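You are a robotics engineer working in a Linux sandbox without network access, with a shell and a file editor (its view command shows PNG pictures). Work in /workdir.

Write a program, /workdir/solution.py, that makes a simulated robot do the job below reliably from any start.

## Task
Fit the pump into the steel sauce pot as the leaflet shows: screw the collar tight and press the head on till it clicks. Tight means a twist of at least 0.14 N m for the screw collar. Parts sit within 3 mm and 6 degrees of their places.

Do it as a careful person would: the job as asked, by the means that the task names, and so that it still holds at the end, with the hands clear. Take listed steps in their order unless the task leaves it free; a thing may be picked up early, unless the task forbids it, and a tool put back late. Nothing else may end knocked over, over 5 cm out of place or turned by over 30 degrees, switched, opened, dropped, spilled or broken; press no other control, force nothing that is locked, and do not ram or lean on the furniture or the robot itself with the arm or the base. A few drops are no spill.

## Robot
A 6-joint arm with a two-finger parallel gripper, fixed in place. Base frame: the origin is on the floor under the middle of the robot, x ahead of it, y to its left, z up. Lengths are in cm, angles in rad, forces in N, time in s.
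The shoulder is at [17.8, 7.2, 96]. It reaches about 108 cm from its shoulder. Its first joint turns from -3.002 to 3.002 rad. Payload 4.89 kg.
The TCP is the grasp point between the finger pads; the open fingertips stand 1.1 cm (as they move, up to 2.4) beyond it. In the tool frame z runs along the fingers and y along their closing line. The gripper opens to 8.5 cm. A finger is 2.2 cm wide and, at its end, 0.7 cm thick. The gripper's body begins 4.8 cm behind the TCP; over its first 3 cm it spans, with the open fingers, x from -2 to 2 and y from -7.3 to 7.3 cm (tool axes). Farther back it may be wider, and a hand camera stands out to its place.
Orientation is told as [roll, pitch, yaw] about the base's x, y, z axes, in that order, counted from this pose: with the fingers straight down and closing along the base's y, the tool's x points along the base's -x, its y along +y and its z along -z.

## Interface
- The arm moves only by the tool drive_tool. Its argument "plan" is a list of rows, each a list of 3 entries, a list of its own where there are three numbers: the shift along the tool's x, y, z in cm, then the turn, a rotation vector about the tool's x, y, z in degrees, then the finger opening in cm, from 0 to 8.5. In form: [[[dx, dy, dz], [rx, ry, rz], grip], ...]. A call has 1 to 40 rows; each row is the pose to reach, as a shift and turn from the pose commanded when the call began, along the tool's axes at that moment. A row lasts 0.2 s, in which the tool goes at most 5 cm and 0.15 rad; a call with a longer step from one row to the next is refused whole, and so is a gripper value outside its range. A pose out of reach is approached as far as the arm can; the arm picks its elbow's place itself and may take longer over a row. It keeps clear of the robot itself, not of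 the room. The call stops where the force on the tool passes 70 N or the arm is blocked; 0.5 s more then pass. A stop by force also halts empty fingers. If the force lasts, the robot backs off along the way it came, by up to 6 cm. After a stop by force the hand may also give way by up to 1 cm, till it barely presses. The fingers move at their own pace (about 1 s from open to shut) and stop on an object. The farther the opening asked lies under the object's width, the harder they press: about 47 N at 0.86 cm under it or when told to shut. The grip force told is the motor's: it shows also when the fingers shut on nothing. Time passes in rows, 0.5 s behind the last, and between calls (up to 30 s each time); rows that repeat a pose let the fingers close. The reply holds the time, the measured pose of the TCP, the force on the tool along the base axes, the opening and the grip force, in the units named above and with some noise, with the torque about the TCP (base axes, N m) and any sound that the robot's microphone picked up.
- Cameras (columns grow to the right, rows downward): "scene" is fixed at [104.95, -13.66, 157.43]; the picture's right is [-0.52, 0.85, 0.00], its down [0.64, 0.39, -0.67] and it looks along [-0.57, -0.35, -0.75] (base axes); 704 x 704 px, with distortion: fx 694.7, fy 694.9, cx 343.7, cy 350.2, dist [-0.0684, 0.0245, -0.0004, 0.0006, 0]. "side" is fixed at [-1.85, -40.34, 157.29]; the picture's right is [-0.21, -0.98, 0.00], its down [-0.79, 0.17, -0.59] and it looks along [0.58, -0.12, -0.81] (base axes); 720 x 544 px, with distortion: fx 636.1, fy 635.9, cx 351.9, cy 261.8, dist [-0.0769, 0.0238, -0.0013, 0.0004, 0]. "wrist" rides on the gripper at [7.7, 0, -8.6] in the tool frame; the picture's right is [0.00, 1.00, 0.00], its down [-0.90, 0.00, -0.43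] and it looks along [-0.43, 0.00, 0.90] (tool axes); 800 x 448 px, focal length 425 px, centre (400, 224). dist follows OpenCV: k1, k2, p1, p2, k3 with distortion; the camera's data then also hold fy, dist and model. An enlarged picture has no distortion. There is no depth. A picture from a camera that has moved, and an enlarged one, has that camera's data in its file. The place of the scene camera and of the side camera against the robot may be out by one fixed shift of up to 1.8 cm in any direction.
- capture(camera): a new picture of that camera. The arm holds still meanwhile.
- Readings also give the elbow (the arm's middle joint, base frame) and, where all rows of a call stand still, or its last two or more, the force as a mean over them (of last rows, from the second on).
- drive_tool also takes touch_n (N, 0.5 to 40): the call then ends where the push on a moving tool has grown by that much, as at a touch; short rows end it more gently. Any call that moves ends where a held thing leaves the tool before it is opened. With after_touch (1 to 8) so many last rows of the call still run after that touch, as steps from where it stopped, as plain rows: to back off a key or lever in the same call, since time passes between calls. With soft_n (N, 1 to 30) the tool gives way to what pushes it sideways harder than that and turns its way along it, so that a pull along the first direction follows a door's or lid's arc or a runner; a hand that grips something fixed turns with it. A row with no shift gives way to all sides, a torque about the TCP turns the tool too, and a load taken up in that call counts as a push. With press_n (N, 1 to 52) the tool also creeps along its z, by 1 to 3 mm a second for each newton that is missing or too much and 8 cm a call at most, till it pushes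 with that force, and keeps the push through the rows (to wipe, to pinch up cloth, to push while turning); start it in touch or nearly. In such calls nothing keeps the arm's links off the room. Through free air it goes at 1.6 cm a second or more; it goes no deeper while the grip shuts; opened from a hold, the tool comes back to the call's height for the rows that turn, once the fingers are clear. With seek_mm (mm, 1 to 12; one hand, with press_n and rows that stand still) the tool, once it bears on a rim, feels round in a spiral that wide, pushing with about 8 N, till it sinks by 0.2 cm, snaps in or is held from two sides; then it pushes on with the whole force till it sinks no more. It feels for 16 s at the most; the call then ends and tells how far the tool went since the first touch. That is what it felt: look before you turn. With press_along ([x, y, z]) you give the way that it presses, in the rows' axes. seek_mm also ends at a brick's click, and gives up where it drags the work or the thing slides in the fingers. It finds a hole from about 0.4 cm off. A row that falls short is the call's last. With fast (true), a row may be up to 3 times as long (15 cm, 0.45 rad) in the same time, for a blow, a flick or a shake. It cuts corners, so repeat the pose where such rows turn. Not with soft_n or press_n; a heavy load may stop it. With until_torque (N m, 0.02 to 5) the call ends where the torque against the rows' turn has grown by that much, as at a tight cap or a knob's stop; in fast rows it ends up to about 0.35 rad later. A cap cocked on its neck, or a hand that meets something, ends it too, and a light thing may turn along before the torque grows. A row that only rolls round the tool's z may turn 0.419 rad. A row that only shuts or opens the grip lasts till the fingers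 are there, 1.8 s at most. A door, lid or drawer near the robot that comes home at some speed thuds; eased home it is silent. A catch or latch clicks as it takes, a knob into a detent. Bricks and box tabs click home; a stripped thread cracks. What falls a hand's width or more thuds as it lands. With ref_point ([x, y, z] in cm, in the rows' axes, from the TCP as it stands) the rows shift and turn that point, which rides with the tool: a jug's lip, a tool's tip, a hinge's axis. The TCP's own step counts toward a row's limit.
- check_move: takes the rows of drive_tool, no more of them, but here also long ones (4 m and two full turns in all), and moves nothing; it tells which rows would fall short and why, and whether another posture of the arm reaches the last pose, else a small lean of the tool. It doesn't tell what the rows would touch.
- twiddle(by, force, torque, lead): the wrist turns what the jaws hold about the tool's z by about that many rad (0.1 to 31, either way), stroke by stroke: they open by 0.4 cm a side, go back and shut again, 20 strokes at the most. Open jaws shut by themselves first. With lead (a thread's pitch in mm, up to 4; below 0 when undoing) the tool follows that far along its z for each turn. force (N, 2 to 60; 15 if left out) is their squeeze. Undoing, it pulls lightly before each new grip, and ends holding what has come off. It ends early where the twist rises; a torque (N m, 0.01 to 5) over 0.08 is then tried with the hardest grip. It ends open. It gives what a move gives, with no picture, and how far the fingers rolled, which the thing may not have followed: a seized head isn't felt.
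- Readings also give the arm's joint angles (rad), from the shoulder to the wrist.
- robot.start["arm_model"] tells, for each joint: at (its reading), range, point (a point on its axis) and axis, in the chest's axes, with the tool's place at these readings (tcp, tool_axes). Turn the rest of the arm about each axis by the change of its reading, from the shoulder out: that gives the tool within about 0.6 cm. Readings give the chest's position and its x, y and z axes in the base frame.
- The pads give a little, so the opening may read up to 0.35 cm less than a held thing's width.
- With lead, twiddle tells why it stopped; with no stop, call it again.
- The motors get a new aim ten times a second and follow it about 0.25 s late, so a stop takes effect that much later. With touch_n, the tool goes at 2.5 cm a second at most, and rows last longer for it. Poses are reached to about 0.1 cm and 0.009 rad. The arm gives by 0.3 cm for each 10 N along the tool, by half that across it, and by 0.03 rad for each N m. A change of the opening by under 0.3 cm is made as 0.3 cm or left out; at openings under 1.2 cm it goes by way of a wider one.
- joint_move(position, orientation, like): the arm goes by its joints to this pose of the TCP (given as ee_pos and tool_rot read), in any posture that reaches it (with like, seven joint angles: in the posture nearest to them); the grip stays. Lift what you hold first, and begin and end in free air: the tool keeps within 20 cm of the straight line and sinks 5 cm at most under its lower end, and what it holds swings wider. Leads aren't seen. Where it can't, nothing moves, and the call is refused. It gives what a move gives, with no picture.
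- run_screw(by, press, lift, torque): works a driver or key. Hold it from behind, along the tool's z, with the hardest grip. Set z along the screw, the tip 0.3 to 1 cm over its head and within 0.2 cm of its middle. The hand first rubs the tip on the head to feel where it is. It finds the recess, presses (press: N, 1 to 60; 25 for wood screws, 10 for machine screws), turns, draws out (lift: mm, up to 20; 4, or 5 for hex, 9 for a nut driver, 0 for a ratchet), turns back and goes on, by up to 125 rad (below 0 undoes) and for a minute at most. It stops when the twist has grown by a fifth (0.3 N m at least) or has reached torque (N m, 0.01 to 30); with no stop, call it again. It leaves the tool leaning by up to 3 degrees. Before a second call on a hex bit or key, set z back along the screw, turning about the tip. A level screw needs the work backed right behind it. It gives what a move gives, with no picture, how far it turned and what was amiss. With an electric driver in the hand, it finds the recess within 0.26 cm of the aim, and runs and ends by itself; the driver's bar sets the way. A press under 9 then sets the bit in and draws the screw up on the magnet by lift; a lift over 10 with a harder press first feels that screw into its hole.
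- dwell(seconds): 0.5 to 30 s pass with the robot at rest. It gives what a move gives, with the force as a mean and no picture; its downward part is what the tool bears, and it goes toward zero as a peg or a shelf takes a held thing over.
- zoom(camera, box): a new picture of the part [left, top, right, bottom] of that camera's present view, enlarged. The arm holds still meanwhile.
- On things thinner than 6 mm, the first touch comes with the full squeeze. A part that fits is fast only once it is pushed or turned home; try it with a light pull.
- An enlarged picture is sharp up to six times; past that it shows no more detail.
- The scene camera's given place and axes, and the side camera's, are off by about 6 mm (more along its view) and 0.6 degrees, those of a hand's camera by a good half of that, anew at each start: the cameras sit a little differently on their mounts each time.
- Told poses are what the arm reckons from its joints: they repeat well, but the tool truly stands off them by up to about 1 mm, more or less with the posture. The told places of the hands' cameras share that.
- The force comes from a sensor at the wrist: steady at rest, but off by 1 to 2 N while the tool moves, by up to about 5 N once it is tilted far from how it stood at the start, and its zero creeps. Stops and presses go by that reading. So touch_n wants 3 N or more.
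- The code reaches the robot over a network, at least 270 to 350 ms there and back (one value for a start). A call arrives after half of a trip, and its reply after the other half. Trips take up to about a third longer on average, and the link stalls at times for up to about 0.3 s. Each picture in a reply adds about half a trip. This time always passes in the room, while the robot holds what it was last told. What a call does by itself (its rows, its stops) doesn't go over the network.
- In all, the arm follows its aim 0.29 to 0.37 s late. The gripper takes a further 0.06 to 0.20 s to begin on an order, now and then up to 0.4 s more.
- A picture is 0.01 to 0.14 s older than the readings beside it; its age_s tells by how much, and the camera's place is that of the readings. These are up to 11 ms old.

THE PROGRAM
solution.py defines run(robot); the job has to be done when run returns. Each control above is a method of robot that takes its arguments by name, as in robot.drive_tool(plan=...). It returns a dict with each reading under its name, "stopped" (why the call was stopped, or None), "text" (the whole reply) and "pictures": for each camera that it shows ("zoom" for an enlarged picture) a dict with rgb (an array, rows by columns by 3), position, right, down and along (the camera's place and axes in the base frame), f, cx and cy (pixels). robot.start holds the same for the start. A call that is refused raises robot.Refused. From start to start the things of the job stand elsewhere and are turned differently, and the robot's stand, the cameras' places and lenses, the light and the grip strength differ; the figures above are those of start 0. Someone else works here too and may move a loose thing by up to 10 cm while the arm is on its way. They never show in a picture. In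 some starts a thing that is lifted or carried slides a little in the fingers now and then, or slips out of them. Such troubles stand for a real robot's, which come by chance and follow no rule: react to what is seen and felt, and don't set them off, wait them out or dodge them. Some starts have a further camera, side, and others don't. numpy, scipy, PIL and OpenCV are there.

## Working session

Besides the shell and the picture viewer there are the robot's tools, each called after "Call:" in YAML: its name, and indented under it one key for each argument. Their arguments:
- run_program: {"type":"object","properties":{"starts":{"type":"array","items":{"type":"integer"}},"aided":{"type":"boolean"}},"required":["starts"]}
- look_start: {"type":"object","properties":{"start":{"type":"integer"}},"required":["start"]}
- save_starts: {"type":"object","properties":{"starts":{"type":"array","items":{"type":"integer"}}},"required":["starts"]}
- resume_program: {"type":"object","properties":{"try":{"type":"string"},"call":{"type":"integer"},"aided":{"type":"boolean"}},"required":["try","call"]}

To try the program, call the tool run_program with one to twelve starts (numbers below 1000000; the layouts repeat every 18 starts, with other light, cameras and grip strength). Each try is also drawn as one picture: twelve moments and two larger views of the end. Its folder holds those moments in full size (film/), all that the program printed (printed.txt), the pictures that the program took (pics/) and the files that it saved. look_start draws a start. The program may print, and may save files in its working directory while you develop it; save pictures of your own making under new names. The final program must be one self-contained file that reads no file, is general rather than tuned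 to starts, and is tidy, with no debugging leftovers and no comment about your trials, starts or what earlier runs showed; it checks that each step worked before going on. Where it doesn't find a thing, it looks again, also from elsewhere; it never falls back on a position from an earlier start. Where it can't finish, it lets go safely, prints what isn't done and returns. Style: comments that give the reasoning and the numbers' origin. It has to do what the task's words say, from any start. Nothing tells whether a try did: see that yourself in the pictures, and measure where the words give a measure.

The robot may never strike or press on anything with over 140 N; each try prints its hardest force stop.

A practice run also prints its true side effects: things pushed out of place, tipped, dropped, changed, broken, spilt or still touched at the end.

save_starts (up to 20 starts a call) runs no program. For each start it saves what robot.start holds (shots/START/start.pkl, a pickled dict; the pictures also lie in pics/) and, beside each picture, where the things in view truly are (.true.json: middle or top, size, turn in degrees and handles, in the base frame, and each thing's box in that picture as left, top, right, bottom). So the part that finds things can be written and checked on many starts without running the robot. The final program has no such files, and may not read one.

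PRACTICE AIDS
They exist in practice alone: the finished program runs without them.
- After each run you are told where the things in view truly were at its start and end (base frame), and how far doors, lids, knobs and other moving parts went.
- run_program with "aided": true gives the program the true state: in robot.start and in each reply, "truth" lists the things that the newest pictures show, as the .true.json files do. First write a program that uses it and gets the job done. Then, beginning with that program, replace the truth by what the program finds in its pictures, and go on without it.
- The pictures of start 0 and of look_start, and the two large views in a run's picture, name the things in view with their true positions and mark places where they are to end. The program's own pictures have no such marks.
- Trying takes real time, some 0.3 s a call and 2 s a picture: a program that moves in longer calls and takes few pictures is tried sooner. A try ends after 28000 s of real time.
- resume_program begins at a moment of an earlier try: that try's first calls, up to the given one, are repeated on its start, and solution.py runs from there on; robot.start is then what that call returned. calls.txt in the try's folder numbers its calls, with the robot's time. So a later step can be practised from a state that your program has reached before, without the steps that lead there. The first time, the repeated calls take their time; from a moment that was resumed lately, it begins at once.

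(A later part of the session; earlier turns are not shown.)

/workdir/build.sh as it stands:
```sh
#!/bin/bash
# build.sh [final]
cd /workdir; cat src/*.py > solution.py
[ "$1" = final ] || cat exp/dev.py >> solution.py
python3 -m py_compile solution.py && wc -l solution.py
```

```bash
cd /workdir; cat src/00_header.py src/80_job.py
```

```text
"""Fits the pump into the sauce pot in the leaflet's order: barrel, spring, plunger, collar, head.

Everything is found and measured with the wrist camera, by laying each thing's known shape
onto the pictures. Each part is set in by touch and then looked at before the next is fetched.
Lengths are in cm, angles in rad, forces in N.
"""

# --------------------------------------------------------------------------------------
# The job.
# --------------------------------------------------------------------------------------

ATTEMPTS = 8               # at each step, before the job is given up
SQUEEZE = 0.9              # cm under a part's width: the full 47 N, and all parts are rigid
TIGHT = 0.14               # N m, as the task asks
SURELY_TIGHT = 0.2         # N m: that, with a margin for the reading's noise and creep
HOLD_DOWN = 10.0           # N on the collar; without it the light pot turns along on the table
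MOST_PRESS = 55.0          # N; push fits take 45 N at most
LEVELLING_PRESS = 25.0     # N; a head that has clicked on askew comes level from 15 N
GIVE = 0.06                # cm for each N along the tool: arm, pads and pump together
SPOUT_TOLERANCE, LEAN_TOLERANCE = np.radians([2, 2.5])     # well inside the 6 degrees allowed


class Job:
    def __init__(self, robot):
        self.hand = Hand(robot)
        self.room = Room(self.hand)
        self.scout, self.planner = Scout(self.room, robot.start), Planner(self.room)
        self.barrel, self.spring, self.plunger, self.collar, self.head = self.room.parts
        # Sums over a picture with nothing usable in it end in a ValueError or an IndexError.
        self.setbacks = Setback, robot.Refused, ValueError, IndexError, cv2.error
        self.steps = [("find the pot and the parts", self.scout.begin),
                      ("set the barrel into the pot", lambda: self.fit(self.barrel)),
                      ("drop the spring into the barrel", lambda: self.fit(self.spring)),
                      ("set the plunger on the spring", lambda: self.fit(self.plunger)),
                      ("put the collar on", lambda: self.fit(self.collar)),
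                      ("screw the collar tight", self.tighten),
                      ("press the head on", lambda: self.fit(self.head)),
                      ("turn the spout over the label", self.aim_spout)]

    def do(self):
        for number, (_, step) in enumerate(self.steps):
            for _ in range(ATTEMPTS):
                try:
                    step()
                    break
                except self.setbacks as setback:
                    reason = setback
                    self.back_off()
            else:
                self.let_go()
                print(f"Not done ({reason}):", "; ".join(name for name, _ in self.steps[number:]))
                return
        self.let_go()

    # ---- Taking and laying down ----

    def back_off(self):
        """Out of whatever the fingers are at; a held part stays held."""
        hand = self.hand
        try:
            if not hand.part:
                hand.fingers(max(hand.order, min(hand.opening + FINGER_PLAY + SQUEEZE, OPEN)))
            back = backed(hand.pose, 3)
            for goal in (raised(back, 2), back, raised(hand.pose, 3)):
                if np.isfinite(hand.arm.joints(goal)).all():
                    hand.line(goal)
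                    break
        except self.setbacks:
            pass

    def let_go(self):
        """End with empty hands, clear of everything."""
        hand, room = self.hand, self.room
        for _ in range(3 if room.clutter else 0):
            try:
                if hand.part:
                    self.lay_down()
                return room.go(room.aloft(hand.pose[:3, 3]))
            except self.setbacks:
                self.back_off()

    def close_on(self, part, width):
        """Shut the fingers; the pads' give makes a width read up to 0.35 cm less."""
        hand = self.hand
        hand.fingers(width - SQUEEZE)
        if not -0.4 < hand.opening - width < 0.25:
            raise Setback(f"the fingers didn't close on the {part.name}")

    def take(self, part, pose, grasp, width, play):
        hand, room = self.hand, self.room
        room.go(backed(pose @ grasp, STANDOFF), width + play)
        # It may have been moved while the arm was on its way.
        round_from_above = part.lathed and abs(pose[2, 2]) > 0.9
        free = freedom((0.15, 0.15, 0), (0, 0, 0 if round_from_above else 0.03))
        fit = Fit(part, pose, [hand.view()], free, room.things(part), reach=0.6)
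        if fit.quality < FOUND - 0.15:
            raise Setback(f"the {part.name} isn't where it was")
        part.pose = fit.pose
        tool = part.pose @ grasp
        hand.land(backed(tool, STANDOFF - 1))
        if hand.feel(tool, careful=[0]) and norm((hand.pose - tool)[:3, 3]) > 0.2:
            raise Setback(f"the fingers met something beside the {part.name}")
        self.close_on(part, width)
        # The collar's wall is faceted. It creeps in pads that lie on two flats, 1.5 mm nearer
        # together than its ridges; the next ridges are a 24th of a turn on.
        turned = part.pose @ spin(np.pi / 12 * np.sign(hand.joints[5] * part.pose[2, 2])) @ grasp
        if (part is self.collar and hand.opening < width - 0.15
                and room.clearance(turned[None], width + play, [part], flat=2.5)[0] > 0.2):
            hand.fingers(width + play)
            tool = turned
            hand.land(tool)
            self.close_on(part, width)
        # The pads have centred it between them; in their plane it lies as it lay.
        off = (invert(hand.pose) @ tool)[:3, 3] * [1, 0, 1]
        hand.part, hand.hold, hand.held_width = part, shift(off) @ invert(grasp), hand.opening
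        part.leads = []
        way_out = part.pose[:3, 2] * self.depth_in_pot(part) + LIFT * UP
        hand.line(shift(way_out) @ hand.pose, pace=1.5)

    def depth_in_pot(self, part):
        """How far it has to be drawn along its axis till a lift frees it."""
        if not self.room.over_pot(part, 2.5) or part.pose[2, 2] < 0.8:
            return 0
        return max(self.room.table + part.entry - part.pose[2, 3] - 2, 0.1)

    def lay_down(self):
        """Set the held part on free table, where it is best taken again. It is let go only
        once the table is felt under it."""
        hand, part = self.hand, self.hand.part
        for _ in range(3):
            pose = self.planner.laying(part, invert(hand.hold), hand.held_width)
            tool = pose @ invert(hand.hold)
            self.room.go(raised(tool, LIFT))
            # If it sits higher in the fingers than is thought, they meet the table themselves.
            lowest = carry(tool, hand_points(round(hand.held_width, 1))[0])[:, 2].min()
            depth = max(lowest - self.room.table + 0.5, 1.0)
            if hand.feel(raised(tool, -depth), careful=np.linspace(0, depth, 5)):
                hand.release(hand.held_width + FINGER_PLAY)
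                hand.line(backed(hand.pose, STANDOFF))
                return
            hand.line(raised(tool, LIFT))
            self.room.clutter.doubt(carry(pose, part.middle))
        raise Setback(f"no table was felt under the {part.name}")

    def slide_clear(self, part):
        hand = self.hand
        if self.room.over_pot(part):
            raise Setback(f"there is no room to take the {part.name}")
        first, last = self.planner.stroke(part)
        self.room.go(backed(first, STANDOFF), 0)
        if not hand.feel(first):
            hand.feel(last)
            part.pose = shift((hand.pose - first)[:3, 3] * 0.8) @ part.pose
        hand.line(backed(hand.pose, STANDOFF))

    def fetch(self, part):
        """Get the part into the hand in a way that lets it be fitted, by a second or third
        grip where it lies badly."""
        hand, planner = self.hand, self.planner
        for _ in range(6):
            if not hand.part:
                if part.pose is None or not self.depth_in_pot(part):
                    self.scout.locate(part)
                pick = planner.pick(part)
                if pick is None:
                    self.slide_clear(part)
                    continue
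                self.take(part, *pick)
            if planner.insertion(part, hand.hold, hand.held_width) is not None:
                return
            self.lay_down()
        raise Setback(f"the {part.name} couldn't be taken the right way")

    # ---- Fitting ----

    def fit(self, part):
        """One attempt to bring a part to its place, from whatever state it is in."""
        hand = self.hand
        if not hand.part and self.room.over_pot(part) and self.confirm(part):
            return
        if part is self.head and not hand.part:
            self.scout.measure_label()
        # Where it keeps going wrong, the grip may be bad, or something else may be mistaken for
        # the part or be in the way: begin afresh.
        part.attempts += 1
        if part.attempts % 3 == 0:
            if hand.part:
                self.lay_down()
            if not self.room.over_pot(part):
                self.scout.survey(wider=part.attempts > 3)
        self.fetch(part)
        self.insert(part)
        if part is self.head:
            self.press()
        hand.release(hand.held_width + FINGER_PLAY)
        hand.line(backed(hand.pose, STANDOFF))
        if part is self.head:
            self.press_flat()
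        if not self.confirm(part):
            raise Setback(f"the {part.name} doesn't sit right")

    def measure_hold(self):
        """A part can slide and tip between the pads, but not leave their middle plane. One
        camera tells depth badly, so a slide is believed only where it explains more."""
        hand, part = self.hand, self.hand.part
        pose = hand.pose @ hand.hold
        view = hand.view(carry(pose, part.middle), part.size + 1.5)
        pads = carry(hand.pose, [0, 0, fingertip(hand.held_width) - 1])
        # Only the head, held by a thin rim, can also tip sideways.
        rim = 0.01 if part.lathed else 0.08
        axes = hand.pose[:3, :3]
        firm, slid = (Fit(part, pose, [view], free, pivot=pads, held=True)
                      for free in (freedom((0.03, 0.02, 0.03), (0.004, 0.004, rim / 4), axes),
                                   freedom((0.35, 0.02, 0.35), (rim, 0.14, rim), axes)))
        fit = slid if slid.quality > firm.quality + 0.07 else firm
        if fit.quality > FOUND - 0.15:
            hand.hold = invert(hand.pose) @ fit.pose

    def aim_point(self, part, view):
        """Where the opening or the stem's end is that the part has to meet."""
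        room = self.room
        if part is self.barrel:
            return room.pot.pose[:3, 3] + NECK_TOP * UP
        guide, top, tip = ((self.barrel, BARREL_LENGTH, 0) if part in (self.spring, self.plunger)
                           else (self.plunger, PLUNGER_LENGTH, 0.025))
        fit = Fit(guide, guide.pose, [view], freedom((0.07, 0.07, 0), (tip, tip, 0)),
                  room.things(guide), reach=0.4)
        if fit.quality > FOUND:
            guide.pose = fit.pose
        return carry(guide.pose, top * UP)

    def sighting_cost(self, hover, tools, directions):
        """A preference for camera poses near the way in, with the held part well over the table,
        where it would fall, and with bare table behind it, against which it is seen best."""
        hand, room, clutter = self.hand, self.room, self.room.clutter
        cameras, ends = carry(tools, hand.eye.mount[:3, 3]), carry(tools, hand.hold[:3, 3])
        rays = (ends - cameras) / np.minimum((ends - cameras)[:, 2:], -1)
        behind = cameras + rays * (room.table - cameras[:, 2:])
        plain = np.min([clutter.distance(behind), clutter.table_inset(behind),
                        room.distance(behind, [room.pot])], 0)
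        return (1.5 * norm(hand.arm.joints(tools) - hand.arm.joints(hover)) + ramp(-plain, -4, 0)
                + 2.5 * ramp(-clutter.table_inset(ends), -16, -4)
                + 3 * ramp(angle_between(directions, UP), 0.6, 1.0))

    def sight(self, part, yaw):
        """From just beside the way in, measure the pot and the part in the fingers."""
        hand, room, scout = self.hand, self.room, self.scout
        for _ in range(3):
            foot = room.pot.pose[:3, 3]
            hover = shift(foot + (part.entry + 1) * UP) @ spin(yaw) @ invert(hand.hold)
            target = foot + (POT_SHOULDER + part.entry) / 2 * UP
            view = scout.look(target[None], 19, functools.partial(self.sighting_cost, hover),
                              room.pump, yaw=np.arctan2(-hover[0, 1], hover[1, 1]))
            if scout.sight_pot([view]):
                self.measure_hold()
                return self.aim_point(part, view)
            scout.refind_pot([view])
        raise Setback("the pot can't be measured")

    def lower(self, part, yaw, aim, low):
        """Down the pot's axis till the part bears or is at `low`. True if it touched."""
        hand, room = self.hand, self.room

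        def tool_at(height, over):
            return shift(np.r_[over[:2], room.table + height]) @ spin(yaw) @ invert(hand.hold)

        hover = tool_at(part.entry + 0.8, aim)
        room.go(raised(hover, 0.6))
        hand.land(hover)
        legs = [(low - (0 if part.landing is None else 1.2), aim)]
        if part is self.collar:
            # Its hole goes onto the stem first, and only then its skirt onto the neck.
            legs = [(part.narrows[0] - 0.7, aim), (low - 1.2, room.pot.pose[:3, 3])]
        return any(hand.feel(tool_at(end, over), [height - end for height in part.narrows + [low]])
                   for end, over in legs)

    def insert(self, part):
        """Lower the held part into its place by touch. Where it stops short, measure anew, then
        try a millimetre either way along the camera's view, and then take a new grip."""
        hand, room, planner = self.hand, self.room, self.planner
        yaw = self.scout.label if part is self.head else None
        for tries, aside in enumerate((0, 0, 0.13, -0.13)):
            yaw = planner.insertion(part, hand.hold, hand.held_width, yaw)
            if yaw is not None:
                aim = self.sight(part, yaw)
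                yaw = planner.insertion(part, hand.hold, hand.held_width, yaw)
            if yaw is None:
                raise Setback(f"the {part.name} has slid too far in the fingers")
            aim += aside * np.cross((spin(yaw) @ invert(hand.hold))[:3, 1], UP)
            low = planner.release_height(part, hand.hold, hand.held_width)
            touched = self.lower(part, yaw, aim, low)
            height = (hand.pose @ hand.hold)[2, 3] - room.table
            # If it bears too late, or keeps bearing a little early, it has slid along its axis.
            if touched == (part.landing is not None) and height < low + 0.4 + 0.15 * tries:
                if touched or self.scout.sight_pot([hand.view()], within=0.2):
                    return
            # Barrel and plunger slide home by themselves once their wide part is well inside.
            if (touched and part in (self.barrel, self.plunger)
                    and low < height < part.narrows[0] - 1.3):
                return
            hand.line(raised(hand.pose, part.entry + 1.4 - height), pace=1.5)
        self.lay_down()
        raise Setback(f"the {part.name} doesn't go in")

    def press(self):
        """Bear down on the head in steps of 3 N till it clicks, then ease off."""
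        hand = self.hand
        top, rest, clicked = hand.pose[2, 3], hand.force[2], hand.clicked
        most = LEVELLING_PRESS if clicked else MOST_PRESS
        for _ in range(30):
            hand.follow(np.array([raised(hand.pose, -3 * GIVE)] * 3))
            push = hand.force[2] - rest
            if hand.clicked > clicked or push > most:
                break
            # A straight head is 3.5 mm down the stem by 15 N; a cocked one would only tip further.
            if hand.part and push > 17 and top - hand.pose[2, 3] < 0.15:
                raise Setback("the head stands cocked on the stem")
        hand.follow(np.array([raised(hand.pose, GIVE * max(push, 0))] * 2))

    def press_flat(self):
        """Held by its rim, the head can tip as it clicks on. Shut fingertips on the middle of
        its cap set it level."""
        hand, head = self.hand, self.head
        cap = carry(self.room.seat_of(head), head.corners[:, 2].max() * UP)
        tool = frame((aligning(hand.pose[:3, 2], -UP) @ hand.pose)[:3, :3], cap + fingertip(0) * UP)
        self.room.go(raised(tool, 2.5))
        hand.fingers(0)
        hand.land(raised(tool, 1.6))
        if hand.feel(raised(tool, -0.5), careful=[0.5, 1.3]):
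            self.press()
        hand.line(raised(tool, LIFT))

    def inspect(self, part, heights=(0,)):
        """The part's pose on the pot, from two sides; None if it isn't seen there."""
        room, scout, views = self.room, self.scout, []
        for _ in range(2):
            top = room.pot.pose[:3, 3] + (part.seat + part.corners[:, 2].max() - 1.5) * UP
            views.append(scout.look(top[None], 24, scout.anew(views, top, 0.75), room.pump))
            if not scout.sight_pot(views[-1:]):
                scout.refind_pot(views[-1:])
                views = views[-1:]
        scout.sight_pot(views, within=0.2)
        seat, others = room.seat_of(part) @ spin(yaw_of(part.pose)), room.things(part)
        free = freedom((0.15, 0.15, 0.5), (0.08, 0.08, 0 if part.lathed else 0.15))
        fits = [Fit(part, raised(seat, height), views, free, others, pivot=top)
                for height in heights]
        if weightiest(fits).quality < FOUND and not part.fitted:
            # It may stick askew where it enters: the plunger 1.5 cm high in the barrel's mouth,
            # the barrel 4 cm high by its cone, and the collar as high on the stem.
            entry = room.pot.pose[:3, 3] + part.entry * UP
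            fits += [Fit(part, tip @ raised(seat, height), views, free, others, pivot=entry)
                     for tip in tippings(0.4, 10, entry) for height in (1.5, 4)]
        fit = weightiest(fits)
        return fit.pose if fit.quality > FOUND - 0.1 else None

    def spring_inside(self):
        """Seen through the barrel's mouth, a little off the axis, the spring's top coil is at
        least 1.6 times as light as the shaded wall round it; the bare wall is even."""
        room, mouth = self.room, carry(self.barrel.pose, BARREL_LENGTH * UP)
        view = self.scout.look(mouth[None], 20, lambda tools, directions: (
            8 * abs(angle_between(directions, UP) - 0.28) + 0.3 * tilt_of(tools)), room.pump)
        if not self.scout.sight_pot([view]):
            self.scout.refind_pot([view])
            raise Setback("the pot has been moved")
        mouth = carry(self.barrel.pose, BARREL_LENGTH * UP)
        close = self.hand.view(mouth, 3)
        opening, light = close.mask([mouth + ring(0.85, 0)]), blur(close.tones[..., 2], 2)
        # The spring has 2.5 mm of play in the barrel.
        top = np.r_[mouth[:2], room.table + self.plunger.seat]
        tops = top + np.r_[[0 * UP], ring(0.12, 0, 6), ring(0.25, 0, 12)]
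        coil, wall = (close.pixels(tops[:, None] + ring(radius, 0)) for radius in (0.66, 0.9))
        seen = close.read(opening, coil) * close.read(opening, wall)
        steps = ((sample(light, coil) - sample(light, wall)) * seen).sum(1) / (seen.sum(1) + 3)
        return steps.max() > np.log(1.28)

    def confirm(self, part):
        """See whether the part, let go, sits as it should; note its pose, or that it is gone."""
        room = self.room
        if part is self.spring:
            part.fitted = self.spring_inside()
            part.pose = room.seat_of(part) if part.fitted else None
            return part.fitted
        part.pose = self.inspect(part, (0, 1.5, 3))
        if part.pose is not None:
            # The collar is still to be screwed down, and its hole will set the plunger upright.
            due = part.landing if part is self.collar else part.seat
            proud = part.pose[2, 3] - room.table - due
            lean = np.degrees(angle_between(part.pose[:3, 2], UP))
            part.fitted = proud < 0.3 and lean < (9 if part is self.plunger else 5)
        if part is self.head and self.hand.clicked:
            if part.pose is None:
                part.pose = room.seat_of(part) @ spin(self.scout.label)
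                raise Setback("the head can't be measured")
            part.fitted = True
        return part.fitted

    # ---- Turning ----

    def roll_range(self, place, opening):
        """The longest run of upright tool poses at this place, clockwise from above, that the
        wrist and the surroundings allow."""
        hand, room = self.hand, self.room
        tools = shift(place) @ spin(-circle_steps(60)) @ DOWN
        rolls = hand.arm.joints(tools)[:, 5]
        tools = tools[np.argsort(rolls)][:np.isfinite(rolls).sum()]
        runs, _ = ndimage.label(room.clearance(tools, opening, room.pump) > 1)
        if not runs.any():
            raise Setback("there is no room to turn the hand over the pot")
        return tools[runs == np.bincount(runs[runs > 0]).argmax()][1:-1]

    def rolled(self, angle, pace):
        """Rows that roll the tool about its own axis from where it is."""
        count = int(abs(angle) / pace) + 1
        return self.hand.pose @ spin(angle * np.r_[np.arange(1, count + 1), count] / count)

    def wring(self, most, zero):
        """Turn on in small steps, bearing down with about 8 N. The twist rises to 0.22 N m
        over the last 25 degrees and then by 0.6 N m a degree. Gives the twist reached."""
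        hand = self.hand
        hand.follow(np.array([raised(hand.pose, -0.33)] * 2))
        twists, turned, firm = [0.0], 0.0, 0.0
        # Past 0.35 rad at a good twist, the pot is turning along.
        while turned < most and firm < 0.35 and twists[-1] < 2 * TIGHT:
            step = np.interp(twists[-1], (0.7 * TIGHT, SURELY_TIGHT), (0.03, 0.006))
            hand.follow(np.array([hand.pose @ spin(step)] * 2))
            twists.append(hand.torque[2] - zero)
            turned, firm = turned + step, firm + step * (twists[-1] > 1.3 * TIGHT)
        return twists[-1] if twists[-1] >= 2 * TIGHT else np.median(twists[-5:])

    def tighten(self):
        """Screw the collar down in long strokes till it is snug, then gently home. A stop by
        torque lets the tool turn back a little, so it can't be the last word."""
        hand, room, collar = self.hand, self.room, self.collar
        radius, _, _, reach = collar.grips[0]
        width, opening = 2 * radius, 2 * radius + 1.8
        pose = self.inspect(collar, (0.3,))
        if pose is None:
            raise Setback("the collar isn't on the pot")
        place = np.r_[room.pot.pose[:2, 3], pose[2, 3] + reach + fingertip(width)]
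        stroke = self.roll_range(place, opening)
        span = 2 * np.pi / 60 * (len(stroke) - 1)
        room.go(raised(stroke[0], STANDOFF + 1), opening)
        hand.land(raised(stroke[0], STANDOFF))
        if hand.feel(stroke[0]):
            raise Setback("the fingers met the collar")
        twist, first = 0.0, hand.joints[5]
        for number in range(int(18 / span) + 3):     # the thread runs about 13 rad
            if number:
                hand.line(shift(place - hand.pose[:3, 3]) @ hand.pose)
                hand.follow(self.rolled(first - hand.joints[5], 0.35))
            zero = hand.torque[2]
            self.close_on(collar, width)
            zero = (zero + hand.torque[2]) / 2
            if twist > TIGHT / 2 or not hand.follow(self.rolled(span, 0.1), press_n=HOLD_DOWN,
                                                    until_torque=0.1):
                twist = self.wring(min(first + span + 0.1 - hand.joints[5], 0.9), zero)
            hand.fingers(opening)
            if twist > SURELY_TIGHT:
                break
        hand.line(raised(hand.pose, STANDOFF + 1))
        pose = self.inspect(collar)
        if pose is None or twist < SURELY_TIGHT or pose[2, 3] - room.table - collar.seat > 0.25:
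            raise Setback("the collar isn't tight")
        collar.pose = pose

    def aim_spout(self):
        """The leaflet has the spout over the label. The head turns freely on its plunger."""
        hand, room, head = self.hand, self.room, self.head
        radius, _, _, reach = head.grips[0]
        self.scout.measure_label()
        for tries in range(5):
            if angle_between(head.pose[:3, 2], UP) > LEAN_TOLERANCE and tries < 2:
                self.press_flat()
                self.confirm(head)
                self.scout.measure_label()
            off = wrap(yaw_of(head.pose) - self.scout.label)
            if abs(off) < SPOUT_TOLERANCE:
                return
            place = carry(head.pose, (reach + fingertip(2 * radius)) * UP)
            stroke = self.roll_range(place, 2 * radius + FINGER_PLAY)
            stroke = stroke if off > 0 else stroke[::-1]
            # The pads must stand beside the spout, not on it.
            starts = np.flatnonzero(abs(stroke[:, :3, 0] @ head.pose[:3, 0]) > 0.75)
            if not len(starts):
                raise Setback("there is no room to turn the head")
            angle = np.sign(off) * min(abs(off), 2 * np.pi / 60 * (len(stroke) - 1 - starts[0]))
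            room.go(raised(stroke[starts[0]], STANDOFF), 2 * radius + FINGER_PLAY)
            if hand.feel(stroke[starts[0]]):
                raise Setback("the fingers met the head")
            self.close_on(head, 2 * radius)
            hand.follow(self.rolled(angle, 0.1))
            hand.fingers(2 * radius + FINGER_PLAY)
            hand.line(raised(hand.pose, STANDOFF))
            head.pose = head.pose @ spin(-angle)
            self.confirm(head)
            self.scout.measure_label()
        raise Setback("the spout doesn't stay over the label")


def run(robot):
    Job(robot).do()
```

```bash
cd /workdir && cat src/40_arm.py; grep -n -i -E "trial|earlier|start[0-9 ]|debug|run [0-9]|pickle|open\(|truth" src/*.py
```

```text
# --------------------------------------------------------------------------------------
# The arm.
# --------------------------------------------------------------------------------------

class Setback(Exception):
    """A step didn't work out; it is worth looking again and trying anew."""


class Arm:
    """Kinematics with the elbow up and the wrist unflipped, as the arm starts. The lengths
    (cm) are those between the axes of robot.start["arm_model"]."""

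    UPPER, FORE, WRIST, SIDE, TOOL = 42.5, 39.2, 10.0, 13.4, 24.2
    LINK_RADIUS = 6.0
    # The robot's own plate and camera mast, drawn round where check_move stops the arm.
    BODY = Box(None, (-14, 20), (-22, 22), (72, 80)), Box(None, (-12, -5.5), (-21, -9), (80, 142))

    def __init__(self, start):
        model = start["arm_model"]
        self.shoulder = np.add(start["chest position"], model["point"][0])
        self.limits = np.array([span for span in model["range"] if span[1] > span[0]])

    def joints(self, tool):
        """Joint angles for tool poses; NaN where out of reach, near a joint's end or with the
        elbow nearly straight."""
        x, z = tool[..., :3, 0], tool[..., :3, 2]
        wrist = tool[..., :3, 3] - self.TOOL * z - self.shoulder
        with np.errstate(invalid="ignore"):
            base = (np.arctan2(wrist[..., 1], wrist[..., 0])
                    - np.arcsin(self.SIDE / norm(wrist[..., :2])))
            out, side = heading(base), heading(base + np.pi / 2)
            dip = np.arctan2(-(z * out).sum(-1), -z[..., 2])
            far = (wrist * out).sum(-1) - self.WRIST * np.cos(dip)
            high = wrist[..., 2] + self.WRIST * np.sin(dip)
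            bend = np.arccos((far ** 2 + high ** 2 - self.UPPER ** 2 - self.FORE ** 2)
                             / (2 * self.UPPER * self.FORE))
        lift = np.arctan2(far, high) - np.arctan2(self.FORE * np.sin(bend),
                                                  self.UPPER + self.FORE * np.cos(bend))
        unrolled = -heading(base, np.pi / 2 + dip)
        roll = np.arctan2((x * np.cross(z, unrolled)).sum(-1), (x * unrolled).sum(-1))
        joints = np.stack([base, lift, bend, lift + bend - dip, angle_between(z, side), roll], -1)
        inside = (joints > self.limits[:, 0] + 0.05) & (joints < self.limits[:, 1] - 0.05)
        return np.where((inside.all(-1) & (bend > 0.2))[..., None], joints, np.nan)

    def chain(self, joints):
        """Elbow, end of the forearm, wrist centre and the tool's pose at these angles."""
        base, lift, bend, pitch, swing, roll = np.moveaxis(joints, -1, 0)
        dip, side = lift + bend - pitch, heading(base + np.pi / 2)
        elbow = self.shoulder + self.UPPER * heading(base, lift)
        forearm = elbow + self.FORE * heading(base, lift + bend)
        link = heading(base, np.pi / 2 + dip)
        wrist = forearm + self.SIDE * side + self.WRIST * link
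        z = np.cos(swing)[..., None] * side - np.sin(swing)[..., None] * heading(base, dip)
        y = np.sin(roll)[..., None] * link - np.cos(roll)[..., None] * np.cross(z, link)
        return elbow, forearm, wrist, frame_of_axes(y, z, wrist + self.TOOL * z)

    def pose(self, joints):
        return self.chain(joints)[3]

    def links(self, joints):
        """Centres of balls of LINK_RADIUS that cover the elbow, the forearm and the wrist."""
        elbow, forearm, wrist, tool = self.chain(joints)
        side = self.SIDE * heading(joints[..., 0] + np.pi / 2)
        return np.stack([elbow + share * (forearm - elbow) for share in np.linspace(0, 1, 7)]
                        + [elbow + side, forearm + side / 2, forearm + side,
                           wrist, wrist + 5 * tool[..., :3, 2]], -2)

    def out_from_shoulder(self, point):
        """(azimuth, distance) of a point from the first joint's axis."""
        offset = (point - self.shoulder)[..., :2]
        return np.arctan2(offset[..., 1], offset[..., 0]), norm(offset)


DOWN = turn([0, np.pi, 0])
ROW_SHIFT, ROW_TURN = 4.5, 0.135     # a tenth under what a row may do
CARRYING_PACE = 2.6                  # cm a row: a part that slips isn't flung off the table


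def eased(count):
    """Shares of a way, from rest to rest; the largest step is 1.3 times the mean."""
    time = np.linspace(0, 1, count + 1)
    speeds = ramp(np.minimum(time[1:] + time[:-1], 2 - time[1:] - time[:-1]), 0, 0.45)
    return np.cumsum(speeds) / speeds.sum()


def straight(start, goal, shares):
    poses = start @ turn(np.multiply.outer(shares, turn_of(invert(start) @ goal)))
    poses[:, :3, 3] += np.multiply.outer(shares, (goal - start)[:3, 3])
    return poses


def rows_needed(poses, pace=ROW_SHIFT):
    """How many rows each step between these poses takes at least."""
    steps = invert(poses[:-1]) @ poses[1:]
    return np.maximum(norm(steps[:, :3, 3]) / pace, norm(turn_of(steps)) / ROW_TURN)


class Hand:
    """The robot's calls in terms of poses, and what the hand holds."""

    def __init__(self, robot):
        self.robot, self.arm = robot, Arm(robot.start)
        self.order, self.clicked = OPEN, False
        self.part = self.hold = self.held_width = None    # hold: the part's pose in the tool frame
        self.missed = []                                  # goals that the arm fell short of
        self.note(robot.start)
        self.eye = Eye(robot.start["pictures"]["wrist"], self.pose)

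    def note(self, reply):
        rotation = Rotation.from_euler("xyz", reply["tool_rot"]).as_matrix()
        self.pose = frame(rotation, reply["ee_pos"]) @ DOWN
        self.joints = np.delete(reply["joint angles"], 2)     # the third is a dummy
        self.opening, self.stopped = reply["gripper_width"], reply.get("stopped")
        self.force = np.array(reply.get("mean force", reply["ft_force"]))
        self.torque = np.array(reply["ft_torque"])
        # Of all the parts only the head clicks.
        self.clicked |= any(word in str(reply.get("heard")) for word in ("snap", "click"))

    def follow(self, poses, **guards):
        """Drive through the poses, one a row. True if nothing stopped it."""
        for first in range(0, len(poses), 40):
            steps = invert(poses[first - 1] if first else self.pose) @ poses[first:first + 40]
            plan = [[step[:3, 3].tolist(), np.degrees(turn_of(step)).tolist(), float(self.order)]
                    for step in steps]
            reply = self.robot.drive_tool(plan=plan, **guards)
            self.note(reply)
            if "out of reach" in reply["text"]:
                self.missed.append(poses[-1])
                raise Setback("the arm can't get there")
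            if self.stopped:
                break
        self.check_hold()
        return not self.stopped

    def misgiving(self, tools):
        """A cost for poses like those that the arm fell short of, so that others are tried."""
        # A turn counts by the way that it makes at the wrist, some 20 cm back.
        apart = [norm((tools - goal)[..., :3, 3]) + 20 * norm(turn_of(invert(goal) @ tools))
                 for goal in self.missed]
        return sum(3 * (each < 15) for each in apart)

    def check_hold(self):
        """The fingers are told 0.9 cm under the width, so they close up on a lost part."""
        if self.part and self.opening < self.held_width - 0.45:
            part = self.part
            part.pose, self.part = self.pose @ self.hold, None
            raise Setback(f"the {part.name} slipped out of the fingers")

    def line(self, goal, pace=3.0, **guards):
        count = int(1.35 * rows_needed(np.array([self.pose, goal]), pace)[0]) + 1
        return self.follow(straight(self.pose, goal, np.r_[eased(count), 1]), **guards)

    def land(self, goal):
        """A line, and a second one for what the joints' play has left over."""
        if self.line(goal) and norm((self.pose - goal)[:3, 3]) > 0.04:
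            self.line(goal)

    def feel(self, goal, careful=()):
        """A line that ends at a touch of 4 N, just clear of the noise; True if it did. As a
        stop comes 0.3 s late, it creeps near the `careful` distances before the goal."""
        length = norm((goal - self.pose)[:3, 3])
        done = [0.0]
        while done[-1] < length:
            slow = any(-0.6 < length - done[-1] - place < 0.8 for place in careful)
            done.append(done[-1] + (0.16 if slow else 0.45))
        shares = np.minimum(np.r_[done[1:], length] / max(length, 1e-3), 1)
        return not self.follow(straight(self.pose, goal, shares), touch_n=4.0)

    def sweep(self, joints):
        """Along a close row of joint angles, easing in and out; slowly with a part in the hand."""
        pace = CARRYING_PACE if self.part else ROW_SHIFT
        run = np.r_[0, np.cumsum(rows_needed(self.arm.pose(joints), pace) + 1e-6)]
        stations = np.r_[eased(int(1.35 * run[-1]) + 2), 1] * run[-1]
        path = np.stack([np.interp(stations, run, angles) for angles in joints.T], -1)
        if not self.follow(self.arm.pose(path)):
            raise Setback(f"the arm was stopped on its way ({self.stopped})")

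    def fingers(self, opening):
        self.order = np.clip(opening, 0, OPEN)
        self.follow(np.array([self.pose] * 2))

    def release(self, opening):
        self.part.pose, self.part = self.pose @ self.hold, None
        self.fingers(opening)

    def view(self, point=None, radius=None):
        """A picture; with a point and a radius, enlarged to that ball (six times at most)."""
        if point is None:
            picture = self.robot.capture(camera="wrist")["pictures"]["wrist"]
        else:
            size = np.array(self.eye.shape[::-1])
            local = carry(invert(self.pose @ self.eye.mount), point)
            half = np.clip(self.eye.f * radius / local[2] / size[1], 1 / 12, 0.5) * size
            centre = np.clip(self.eye.f * local[:2] / local[2] + size / 2, half, size - half)
            box = np.round(np.r_[centre - half, centre + half]).astype(int).tolist()
            picture = self.robot.zoom(camera="wrist", box=box)["pictures"]["zoom"]
        carried = self.part.hulls(self.pose @ self.hold) if self.part else ()
        return View(self.eye, picture, self.pose, self.opening, carried)

src/10_geometry.py:115:        self.colour, self.start = colour, np.array(start, float)
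src/40_arm.py:88:    poses = start @ turn(np.multiply.outer(shares, turn_of(invert(start) @ goal)))
```

```bash
cd /workdir && diff -rq src src_043; ./build.sh final && awk 'length>100' solution.py | wc -l; python3 -m pyflakes solution.py 2>&1 | head; diff solution.py runs/043_start7220/solution.py; cat exp/ends.py
```

```text
Files src/30_vision.py and src_043/30_vision.py differ
2420 solution.py
0
python3.13: No module named pyflakes
494,497d493
<     def pitch_disc(self, point, least=5):
<         """A disc that just spans the spring's 0.4 cm pitch at that point."""
<         return disc(max(0.5 * self.scale(point), least))
< 
499,501c495,497
<         """Where there are stripes as fine as the spring's would be at that point. Closing
<         less opening answers to them up to their outline, not to one edge."""
<         kernel = self.pitch_disc(point)
---
>         """Where there are stripes as fine as the spring's 0.4 cm pitch would be at that
>         point. Closing less opening answers to them up to their outline, not to one edge."""
>         kernel = disc(max(0.5 * self.scale(point), 5))
510c506
<         return cv2.morphologyEx(covered, cv2.MORPH_CLOSE, self.pitch_disc(point, 3))
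---
>         return cv2.morphologyEx(covered, cv2.MORPH_CLOSE, disc(max(0.5 * self.scale(point), 3)))
517,521c513
<             # From the side much table shows through the coil, so a broad patch of even faint
<             # stripes counts as covered, too.
<             coil = self.coil(point)
<             striped = cv2.morphologyEx(ramp(coil, 0, 0.25), cv2.MORPH_OPEN, self.pitch_disc(point))
<             return np.maximum(self.closed(point), striped) * (1.5 + 0.5 * blur(coil, 1.5)) - 1
---
>             return self.closed(point) * (1.5 + 0.5 * blur(self.coil(point), 1.5)) - 1
import sys,glob,pickle,numpy as np
for d in sorted(sum([glob.glob(f'/workdir/runs/{p}*') for p in sys.argv[1:]],[])):
    T={}
    for f in sorted(glob.glob(d+'/v*.pkl'))[-4:]:
        for t in pickle.load(open(f,'rb'))['truth'] or []: T[t['name'].split()[-1]]=t
    if 'pot' not in T: continue
    p=np.array(T['pot']['centre'])
    print(d.split('/')[-1],' '.join(f"{k[:3]} {np.linalg.norm((T[k]['centre']-p)[:2]):.2f}/{T[k]['tilt']}" for k in('barrel','spring','plunger','collar','head') if k in T))
print(T['spring'])
```

Call:
run_program:
  starts: [10800,10801,10802,10803,10804,10805,10806,10807,10808,10809,10810,10811]

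```text
start 10800: the program ran to its end; ended at 656 s after 280 calls; force stops 0; side effects: none; picture: runs/047_start10800/film.png
truly, at the start (base frame, cm): steel sauce pot middle [50.3, -47.6, 80.3], turned -138.0 degrees; pump barrel middle [85.7, -62.6, 75.3], turned -173.0 degrees; pump spring middle [62.0, -53.2, 75.8], turned 160.0 degrees; pump plunger middle [53.2, -73.3, 77.3], turned -63.0 degrees; screw collar middle [33.1, -43.9, 75.7], turned -5.0 degrees; pump head middle [28.1, -57.9, 75.5], turned 172.0 degrees
truly, at the end (base frame, cm): steel sauce pot middle [50.3, -47.6, 80.3], turned -138.0 degrees; pump barrel middle [50.2, -47.6, 82.6], turned -125.0 degrees; pump plunger middle [50.3, -47.6, 89.1], turned -12.0 degrees; screw collar middle [50.3, -47.6, 87.0], turned -11.0 degrees; pump head middle [48.7, -45.9, 92.8], turned -139.0 degrees

start 10801: the program ran to its end; ended at 639 s after 269 calls; force stops 0; side effects: none; picture: runs/047_start10801/film.png
truly, at the start (base frame, cm): steel sauce pot middle [52.8, -40.6, 80.3], turned -149.0 degrees; pump barrel middle [83.2, -48.0, 75.3], turned 118.0 degrees; pump spring middle [57.4, -53.2, 75.8], turned 45.0 degrees; pump plunger middle [56.6, -58.2, 77.3], turned -106.0 degrees; screw collar middle [37.8, -54.6, 75.7], turned -128.0 degrees; pump head middle [36.6, -45.6, 75.5], turned 128.0 degrees
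truly, at the end (base frame, cm): steel sauce pot middle [52.8, -40.6, 80.3], turned -149.0 degrees; pump barrel middle [52.7, -40.5, 82.6], turned -84.0 degrees; pump spring middle [52.7, -40.4, 84.0], turned 69.0 degrees; pump plunger middle [52.7, -40.6, 89.1], turned -80.0 degrees; screw collar middle [52.8, -40.6, 87.0], turned -99.0 degrees; pump head middle [51.6, -38.6, 92.9], turned -149.0 degrees

start 10802: the program ran to its end; ended at 627 s after 266 calls; force stops 0; side effects: none; picture: runs/047_start10802/film.png
truly, at the start (base frame, cm): steel sauce pot middle [47.6, -43.7, 80.3], turned -177.0 degrees; pump barrel middle [76.3, -49.6, 75.3], turned 26.0 degrees; pump spring middle [51.7, -53.3, 75.8], turned -164.0 degrees; pump plunger middle [88.2, -45.1, 77.3], turned -153.0 degrees; screw collar middle [59.6, -58.6, 75.7], turned 163.0 degrees; pump head middle [50.0, -63.1, 75.5], turned 103.0 degrees; fountain crown middle [-3.5, -56.8, 75.3], turned 0.0 degrees
truly, at the end (base frame, cm): steel sauce pot middle [47.5, -43.6, 80.3], turned -178.0 degrees; pump barrel middle [47.5, -43.6, 82.6], turned -9.0 degrees; pump spring middle [47.4, -43.4, 84.0], turned -158.0 degrees; pump plunger middle [47.5, -43.6, 89.1], turned -125.0 degrees; screw collar middle [47.5, -43.6, 87.0], turned 133.0 degrees; pump head middle [47.4, -41.3, 92.9], turned -178.0 degrees

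start 10803: the program ran to its end; ended at 696 s after 287 calls; force stops 0; side effects: none; picture: runs/047_start10803/film.png
truly, at the start (base frame, cm): steel sauce pot middle [58.7, -51.3, 80.3], turned -115.0 degrees; pump barrel middle [67.2, -61.0, 75.3], turned 115.0 degrees; pump spring middle [83.0, -57.0, 75.8], turned 38.0 degrees; pump plunger middle [78.9, -32.9, 77.3], turned -67.0 degrees; screw collar middle [57.6, -37.4, 75.7], turned 30.0 degrees; pump head middle [42.7, -59.5, 75.5], turned -53.0 degrees
truly, at the end (base frame, cm): steel sauce pot middle [49.3, -51.3, 80.3], turned -113.0 degrees; pump barrel middle [49.3, -51.2, 82.6], turned 142.0 degrees; pump spring middle [49.3, -51.3, 84.0], turned 78.0 degrees; pump plunger middle [49.3, -51.3, 89.1], turned -115.0 degrees; screw collar middle [49.3, -51.3, 87.0], turned 9.0 degrees; pump head middle [47.2, -50.4, 92.9], turned -113.0 degrees

start 10804: the program ran to its end; ended at 776 s after 314 calls; force stops 0; side effects: none; picture: runs/047_start10804/film.png
truly, at the start (base frame, cm): steel sauce pot middle [45.4, -48.5, 80.3], turned -113.0 degrees; pump barrel middle [80.9, -46.7, 75.3], turned -135.0 degrees; pump spring middle [62.4, -26.8, 74.8], turned -176.0 degrees; pump plunger middle [47.3, -31.1, 77.3], turned 8.0 degrees; screw collar middle [32.3, -38.0, 75.7], turned 136.0 degrees; pump head middle [18.4, -51.2, 75.5], turned -77.0 degrees; pump parts stand middle [62.1, -33.6, 76.2], turned -169.0 degrees
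truly, at the end (base frame, cm): steel sauce pot middle [45.4, -48.6, 80.3], turned -113.0 degrees; pump barrel middle [45.4, -48.6, 82.6], turned -126.0 degrees; pump spring middle [45.3, -48.6, 84.0], turned 94.0 degrees; pump plunger middle [45.4, -48.6, 89.1], turned 27.0 degrees; screw collar middle [45.4, -48.6, 87.0], turned 113.0 degrees; pump head middle [43.3, -47.7, 92.9], turned -114.0 degrees

start 10805: the program ran to its end; ended at 682 s after 281 calls; force stops 0; side effects: none; picture: runs/047_start10805/film.png
truly, at the start (base frame, cm): steel sauce pot middle [37.9, 56.0, 80.3], turned 66.0 degrees; pump barrel middle [31.1, 74.0, 75.3], turned 160.0 degrees; pump spring middle [48.8, 69.3, 75.8], turned 103.0 degrees; pump plunger middle [49.7, 83.2, 78.3], turned 0.0 degrees; screw collar middle [53.0, 54.0, 75.7], turned 84.0 degrees; pump head middle [40.1, 37.3, 75.5], turned -129.0 degrees
truly, at the end (base frame, cm): steel sauce pot middle [37.9, 56.0, 80.3], turned 65.0 degrees; pump barrel middle [37.9, 56.0, 82.6], turned 95.0 degrees; pump spring middle [37.9, 55.9, 84.0], turned 95.0 degrees; pump plunger middle [37.9, 56.0, 89.1], turned -62.0 degrees; screw collar middle [37.9, 56.0, 87.0], turned 105.0 degrees; pump head middle [40.0, 55.0, 92.9], turned 66.0 degrees

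start 10806: the program ran to its end; ended at 783 s after 313 calls; force stops 0; side effects: none; picture: runs/047_start10806/film.png
truly, at the start (base frame, cm): steel sauce pot middle [46.3, -60.5, 80.3], turned 5.0 degrees; pump barrel middle [65.1, -34.8, 75.3], turned -50.0 degrees; pump spring middle [58.3, -56.2, 75.8], turned -91.0 degrees; pump plunger middle [82.3, -45.3, 77.3], turned 24.0 degrees; screw collar middle [54.1, -46.6, 75.7], turned -28.0 degrees; pump head middle [36.2, -39.5, 75.5], turned -145.0 degrees; fountain crown middle [-3.5, -56.8, 75.3], turned 0.0 degrees
truly, at the end (base frame, cm): steel sauce pot middle [46.3, -60.5, 80.3], turned 5.0 degrees; pump barrel middle [46.3, -60.5, 82.6], turned -15.0 degrees; pump spring middle [46.4, -60.5, 84.0], turned -88.0 degrees; pump plunger middle [46.3, -60.5, 89.1], turned 32.0 degrees; screw collar middle [46.3, -60.5, 87.0], turned -51.0 degrees; pump head middle [46.5, -62.8, 92.9], turned 4.0 degrees

start 10807: the program ran to its end; ended at 611 s after 257 calls; force stops 0; side effects: none; picture: runs/047_start10807/film.png
truly, at the start (base frame, cm): steel sauce pot middle [31.6, 47.2, 80.3], turned -140.0 degrees; pump barrel middle [31.6, 58.5, 75.3], turned -114.0 degrees; pump spring middle [51.1, 52.9, 75.8], turned 14.0 degrees; pump plunger middle [45.8, 38.4, 77.3], turned -163.0 degrees; screw collar middle [34.0, 31.7, 75.7], turned -35.0 degrees; pump head middle [43.7, 30.4, 75.5], turned 113.0 degrees
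truly, at the end (base frame, cm): steel sauce pot middle [31.6, 47.2, 80.3], turned -140.0 degrees; pump barrel middle [31.5, 47.2, 82.6], turned -54.0 degrees; pump spring middle [31.5, 47.3, 84.0], turned 20.0 degrees; pump plunger middle [31.5, 47.2, 89.1], turned -139.0 degrees; screw collar middle [31.6, 47.2, 87.0], turned -32.0 degrees; pump head middle [30.1, 49.0, 92.9], turned -141.0 degrees

start 10808: the program ran to its end; ended at 675 s after 271 calls; force stops 0; side effects: none; picture: runs/047_start10808/film.png
truly, at the start (base frame, cm): steel sauce pot middle [51.4, 43.1, 80.3], turned -10.0 degrees; pump barrel middle [29.3, 63.9, 75.3], turned 141.0 degrees; pump spring middle [50.3, 63.9, 75.8], turned -51.0 degrees; pump plunger middle [41.1, 61.7, 77.3], turned 132.0 degrees; screw collar middle [32.2, 49.7, 75.7], turned 77.0 degrees; pump head middle [51.3, 24.3, 75.5], turned 3.0 degrees
truly, at the end (base frame, cm): steel sauce pot middle [51.3, 43.1, 80.3], turned -9.0 degrees; pump barrel middle [51.2, 43.1, 82.6], turned 77.0 degrees; pump spring middle [51.1, 43.0, 84.0], turned -72.0 degrees; pump plunger middle [51.2, 43.1, 89.1], turned 100.0 degrees; screw collar middle [51.3, 43.1, 87.0], turned 57.0 degrees; pump head middle [50.9, 40.9, 92.9], turned -9.0 degrees

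start 10809: the program ran to its end; ended at 699 s after 287 calls; force stops 0; side effects: none; picture: runs/047_start10809/film.png
truly, at the start (base frame, cm): steel sauce pot middle [25.3, -53.3, 80.3], turned 33.0 degrees; pump barrel middle [35.3, -43.1, 75.3], turned 120.0 degrees; pump spring middle [57.7, -44.5, 74.8], turned 117.0 degrees; pump plunger middle [54.2, -52.9, 74.8], turned 23.0 degrees; screw collar middle [27.7, -73.5, 75.7], turned 85.0 degrees; pump head middle [42.3, -63.7, 75.5], turned 10.0 degrees; pump parts stand middle [47.8, -45.6, 76.2], turned -153.0 degrees
truly, at the end (base frame, cm): steel sauce pot middle [25.4, -53.3, 80.3], turned 33.0 degrees; pump barrel middle [25.4, -53.2, 82.6], turned 114.0 degrees; pump spring middle [25.5, -53.1, 84.0], turned 17.0 degrees; pump plunger middle [25.4, -53.2, 89.1], turned -4.0 degrees; screw collar middle [25.4, -53.3, 87.0], turned 62.0 degrees; pump head middle [26.6, -55.1, 92.9], turned 33.0 degrees; pump parts stand middle [47.8, -45.6, 76.2], turned -153.0 degrees

start 10810: the program ran to its end; ended at 671 s after 273 calls; force stops 0; side effects: none; picture: runs/047_start10810/film.png
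truly, at the start (base frame, cm): steel sauce pot middle [62.6, -42.0, 80.3], turned -42.0 degrees; pump barrel middle [90.4, -39.8, 76.2], turned 117.0 degrees; pump spring middle [74.7, -53.9, 75.8], turned -22.0 degrees; pump plunger middle [42.8, -53.9, 77.3], turned 169.0 degrees; screw collar middle [52.7, -60.3, 75.7], turned -99.0 degrees; pump head middle [66.0, -61.5, 75.5], turned 87.0 degrees
truly, at the end (base frame, cm): steel sauce pot middle [62.5, -42.1, 80.3], turned -42.0 degrees; pump barrel middle [62.5, -42.1, 82.6], turned 11.0 degrees; pump spring middle [62.6, -42.1, 84.0], turned -54.0 degrees; pump plunger middle [62.6, -42.1, 89.1], turned 175.0 degrees; screw collar middle [62.5, -42.1, 87.0], turned -84.0 degrees; pump head middle [61.0, -43.8, 92.9], turned -43.0 degrees

start 10811: the program ran to its end; ended at 573 s after 246 calls; force stops 0; side effects: none; picture: runs/047_start10811/film.png
truly, at the start (base frame, cm): steel sauce pot middle [44.5, 50.9, 80.3], turned -109.0 degrees; pump barrel middle [36.0, 83.9, 75.3], turned 76.0 degrees; pump spring middle [41.1, 63.8, 76.8], turned -36.0 degrees; pump plunger middle [55.4, 36.6, 77.3], turned 9.0 degrees; screw collar middle [42.1, 33.5, 75.7], turned -37.0 degrees; pump head middle [30.2, 55.1, 75.5], turned -127.0 degrees; leaflet middle [71.0, 40.7, 87.3], turned -85.0 degrees; fountain crown middle [46.8, -8.5, 75.3], turned 90.0 degrees
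truly, at the end (base frame, cm): steel sauce pot middle [44.5, 50.9, 80.3], turned -109.0 degrees; pump barrel middle [44.5, 50.9, 82.6], turned 11.0 degrees; pump spring middle [44.5, 50.9, 84.0], turned -60.0 degrees; pump plunger middle [44.5, 50.9, 89.1], turned 41.0 degrees; screw collar middle [44.5, 50.9, 87.0], turned -61.0 degrees; pump head middle [42.3, 51.6, 92.9], turned -109.0 degrees
```

```bash
cd /workdir; cat runs/047_start108*/printed.txt | head -30; sed -n 1,6p runs/047_start10800/calls.txt | cut -c1-300; for d in runs/047_*; do echo $d $(grep -c . $d/calls.txt) $(grep -i -c -E "left the|slip|leaves|thud" $d/calls.txt); done; ls runs/047_start10800/pics | grep zoom.png | tr '\n' ' '
```

```text
1 1.3 s drive_tool
2 4.8 s drive_tool
3 5.1 s capture
4 7.8 s drive_tool
5 8.1 s capture
6 11.2 s drive_tool
runs/047_start10800 280 0
runs/047_start10801 269 0
runs/047_start10802 266 0
runs/047_start10803 287 0
runs/047_start10804 314 0
runs/047_start10805 281 0
runs/047_start10806 313 0
runs/047_start10807 257 0
runs/047_start10808 271 0
runs/047_start10809 287 0
runs/047_start10810 273 0
runs/047_start10811 246 0
074_zoom.png 102_zoom.png 112_zoom.png 126_zoom.png 167_zoom.png 275_zoom.png 
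```

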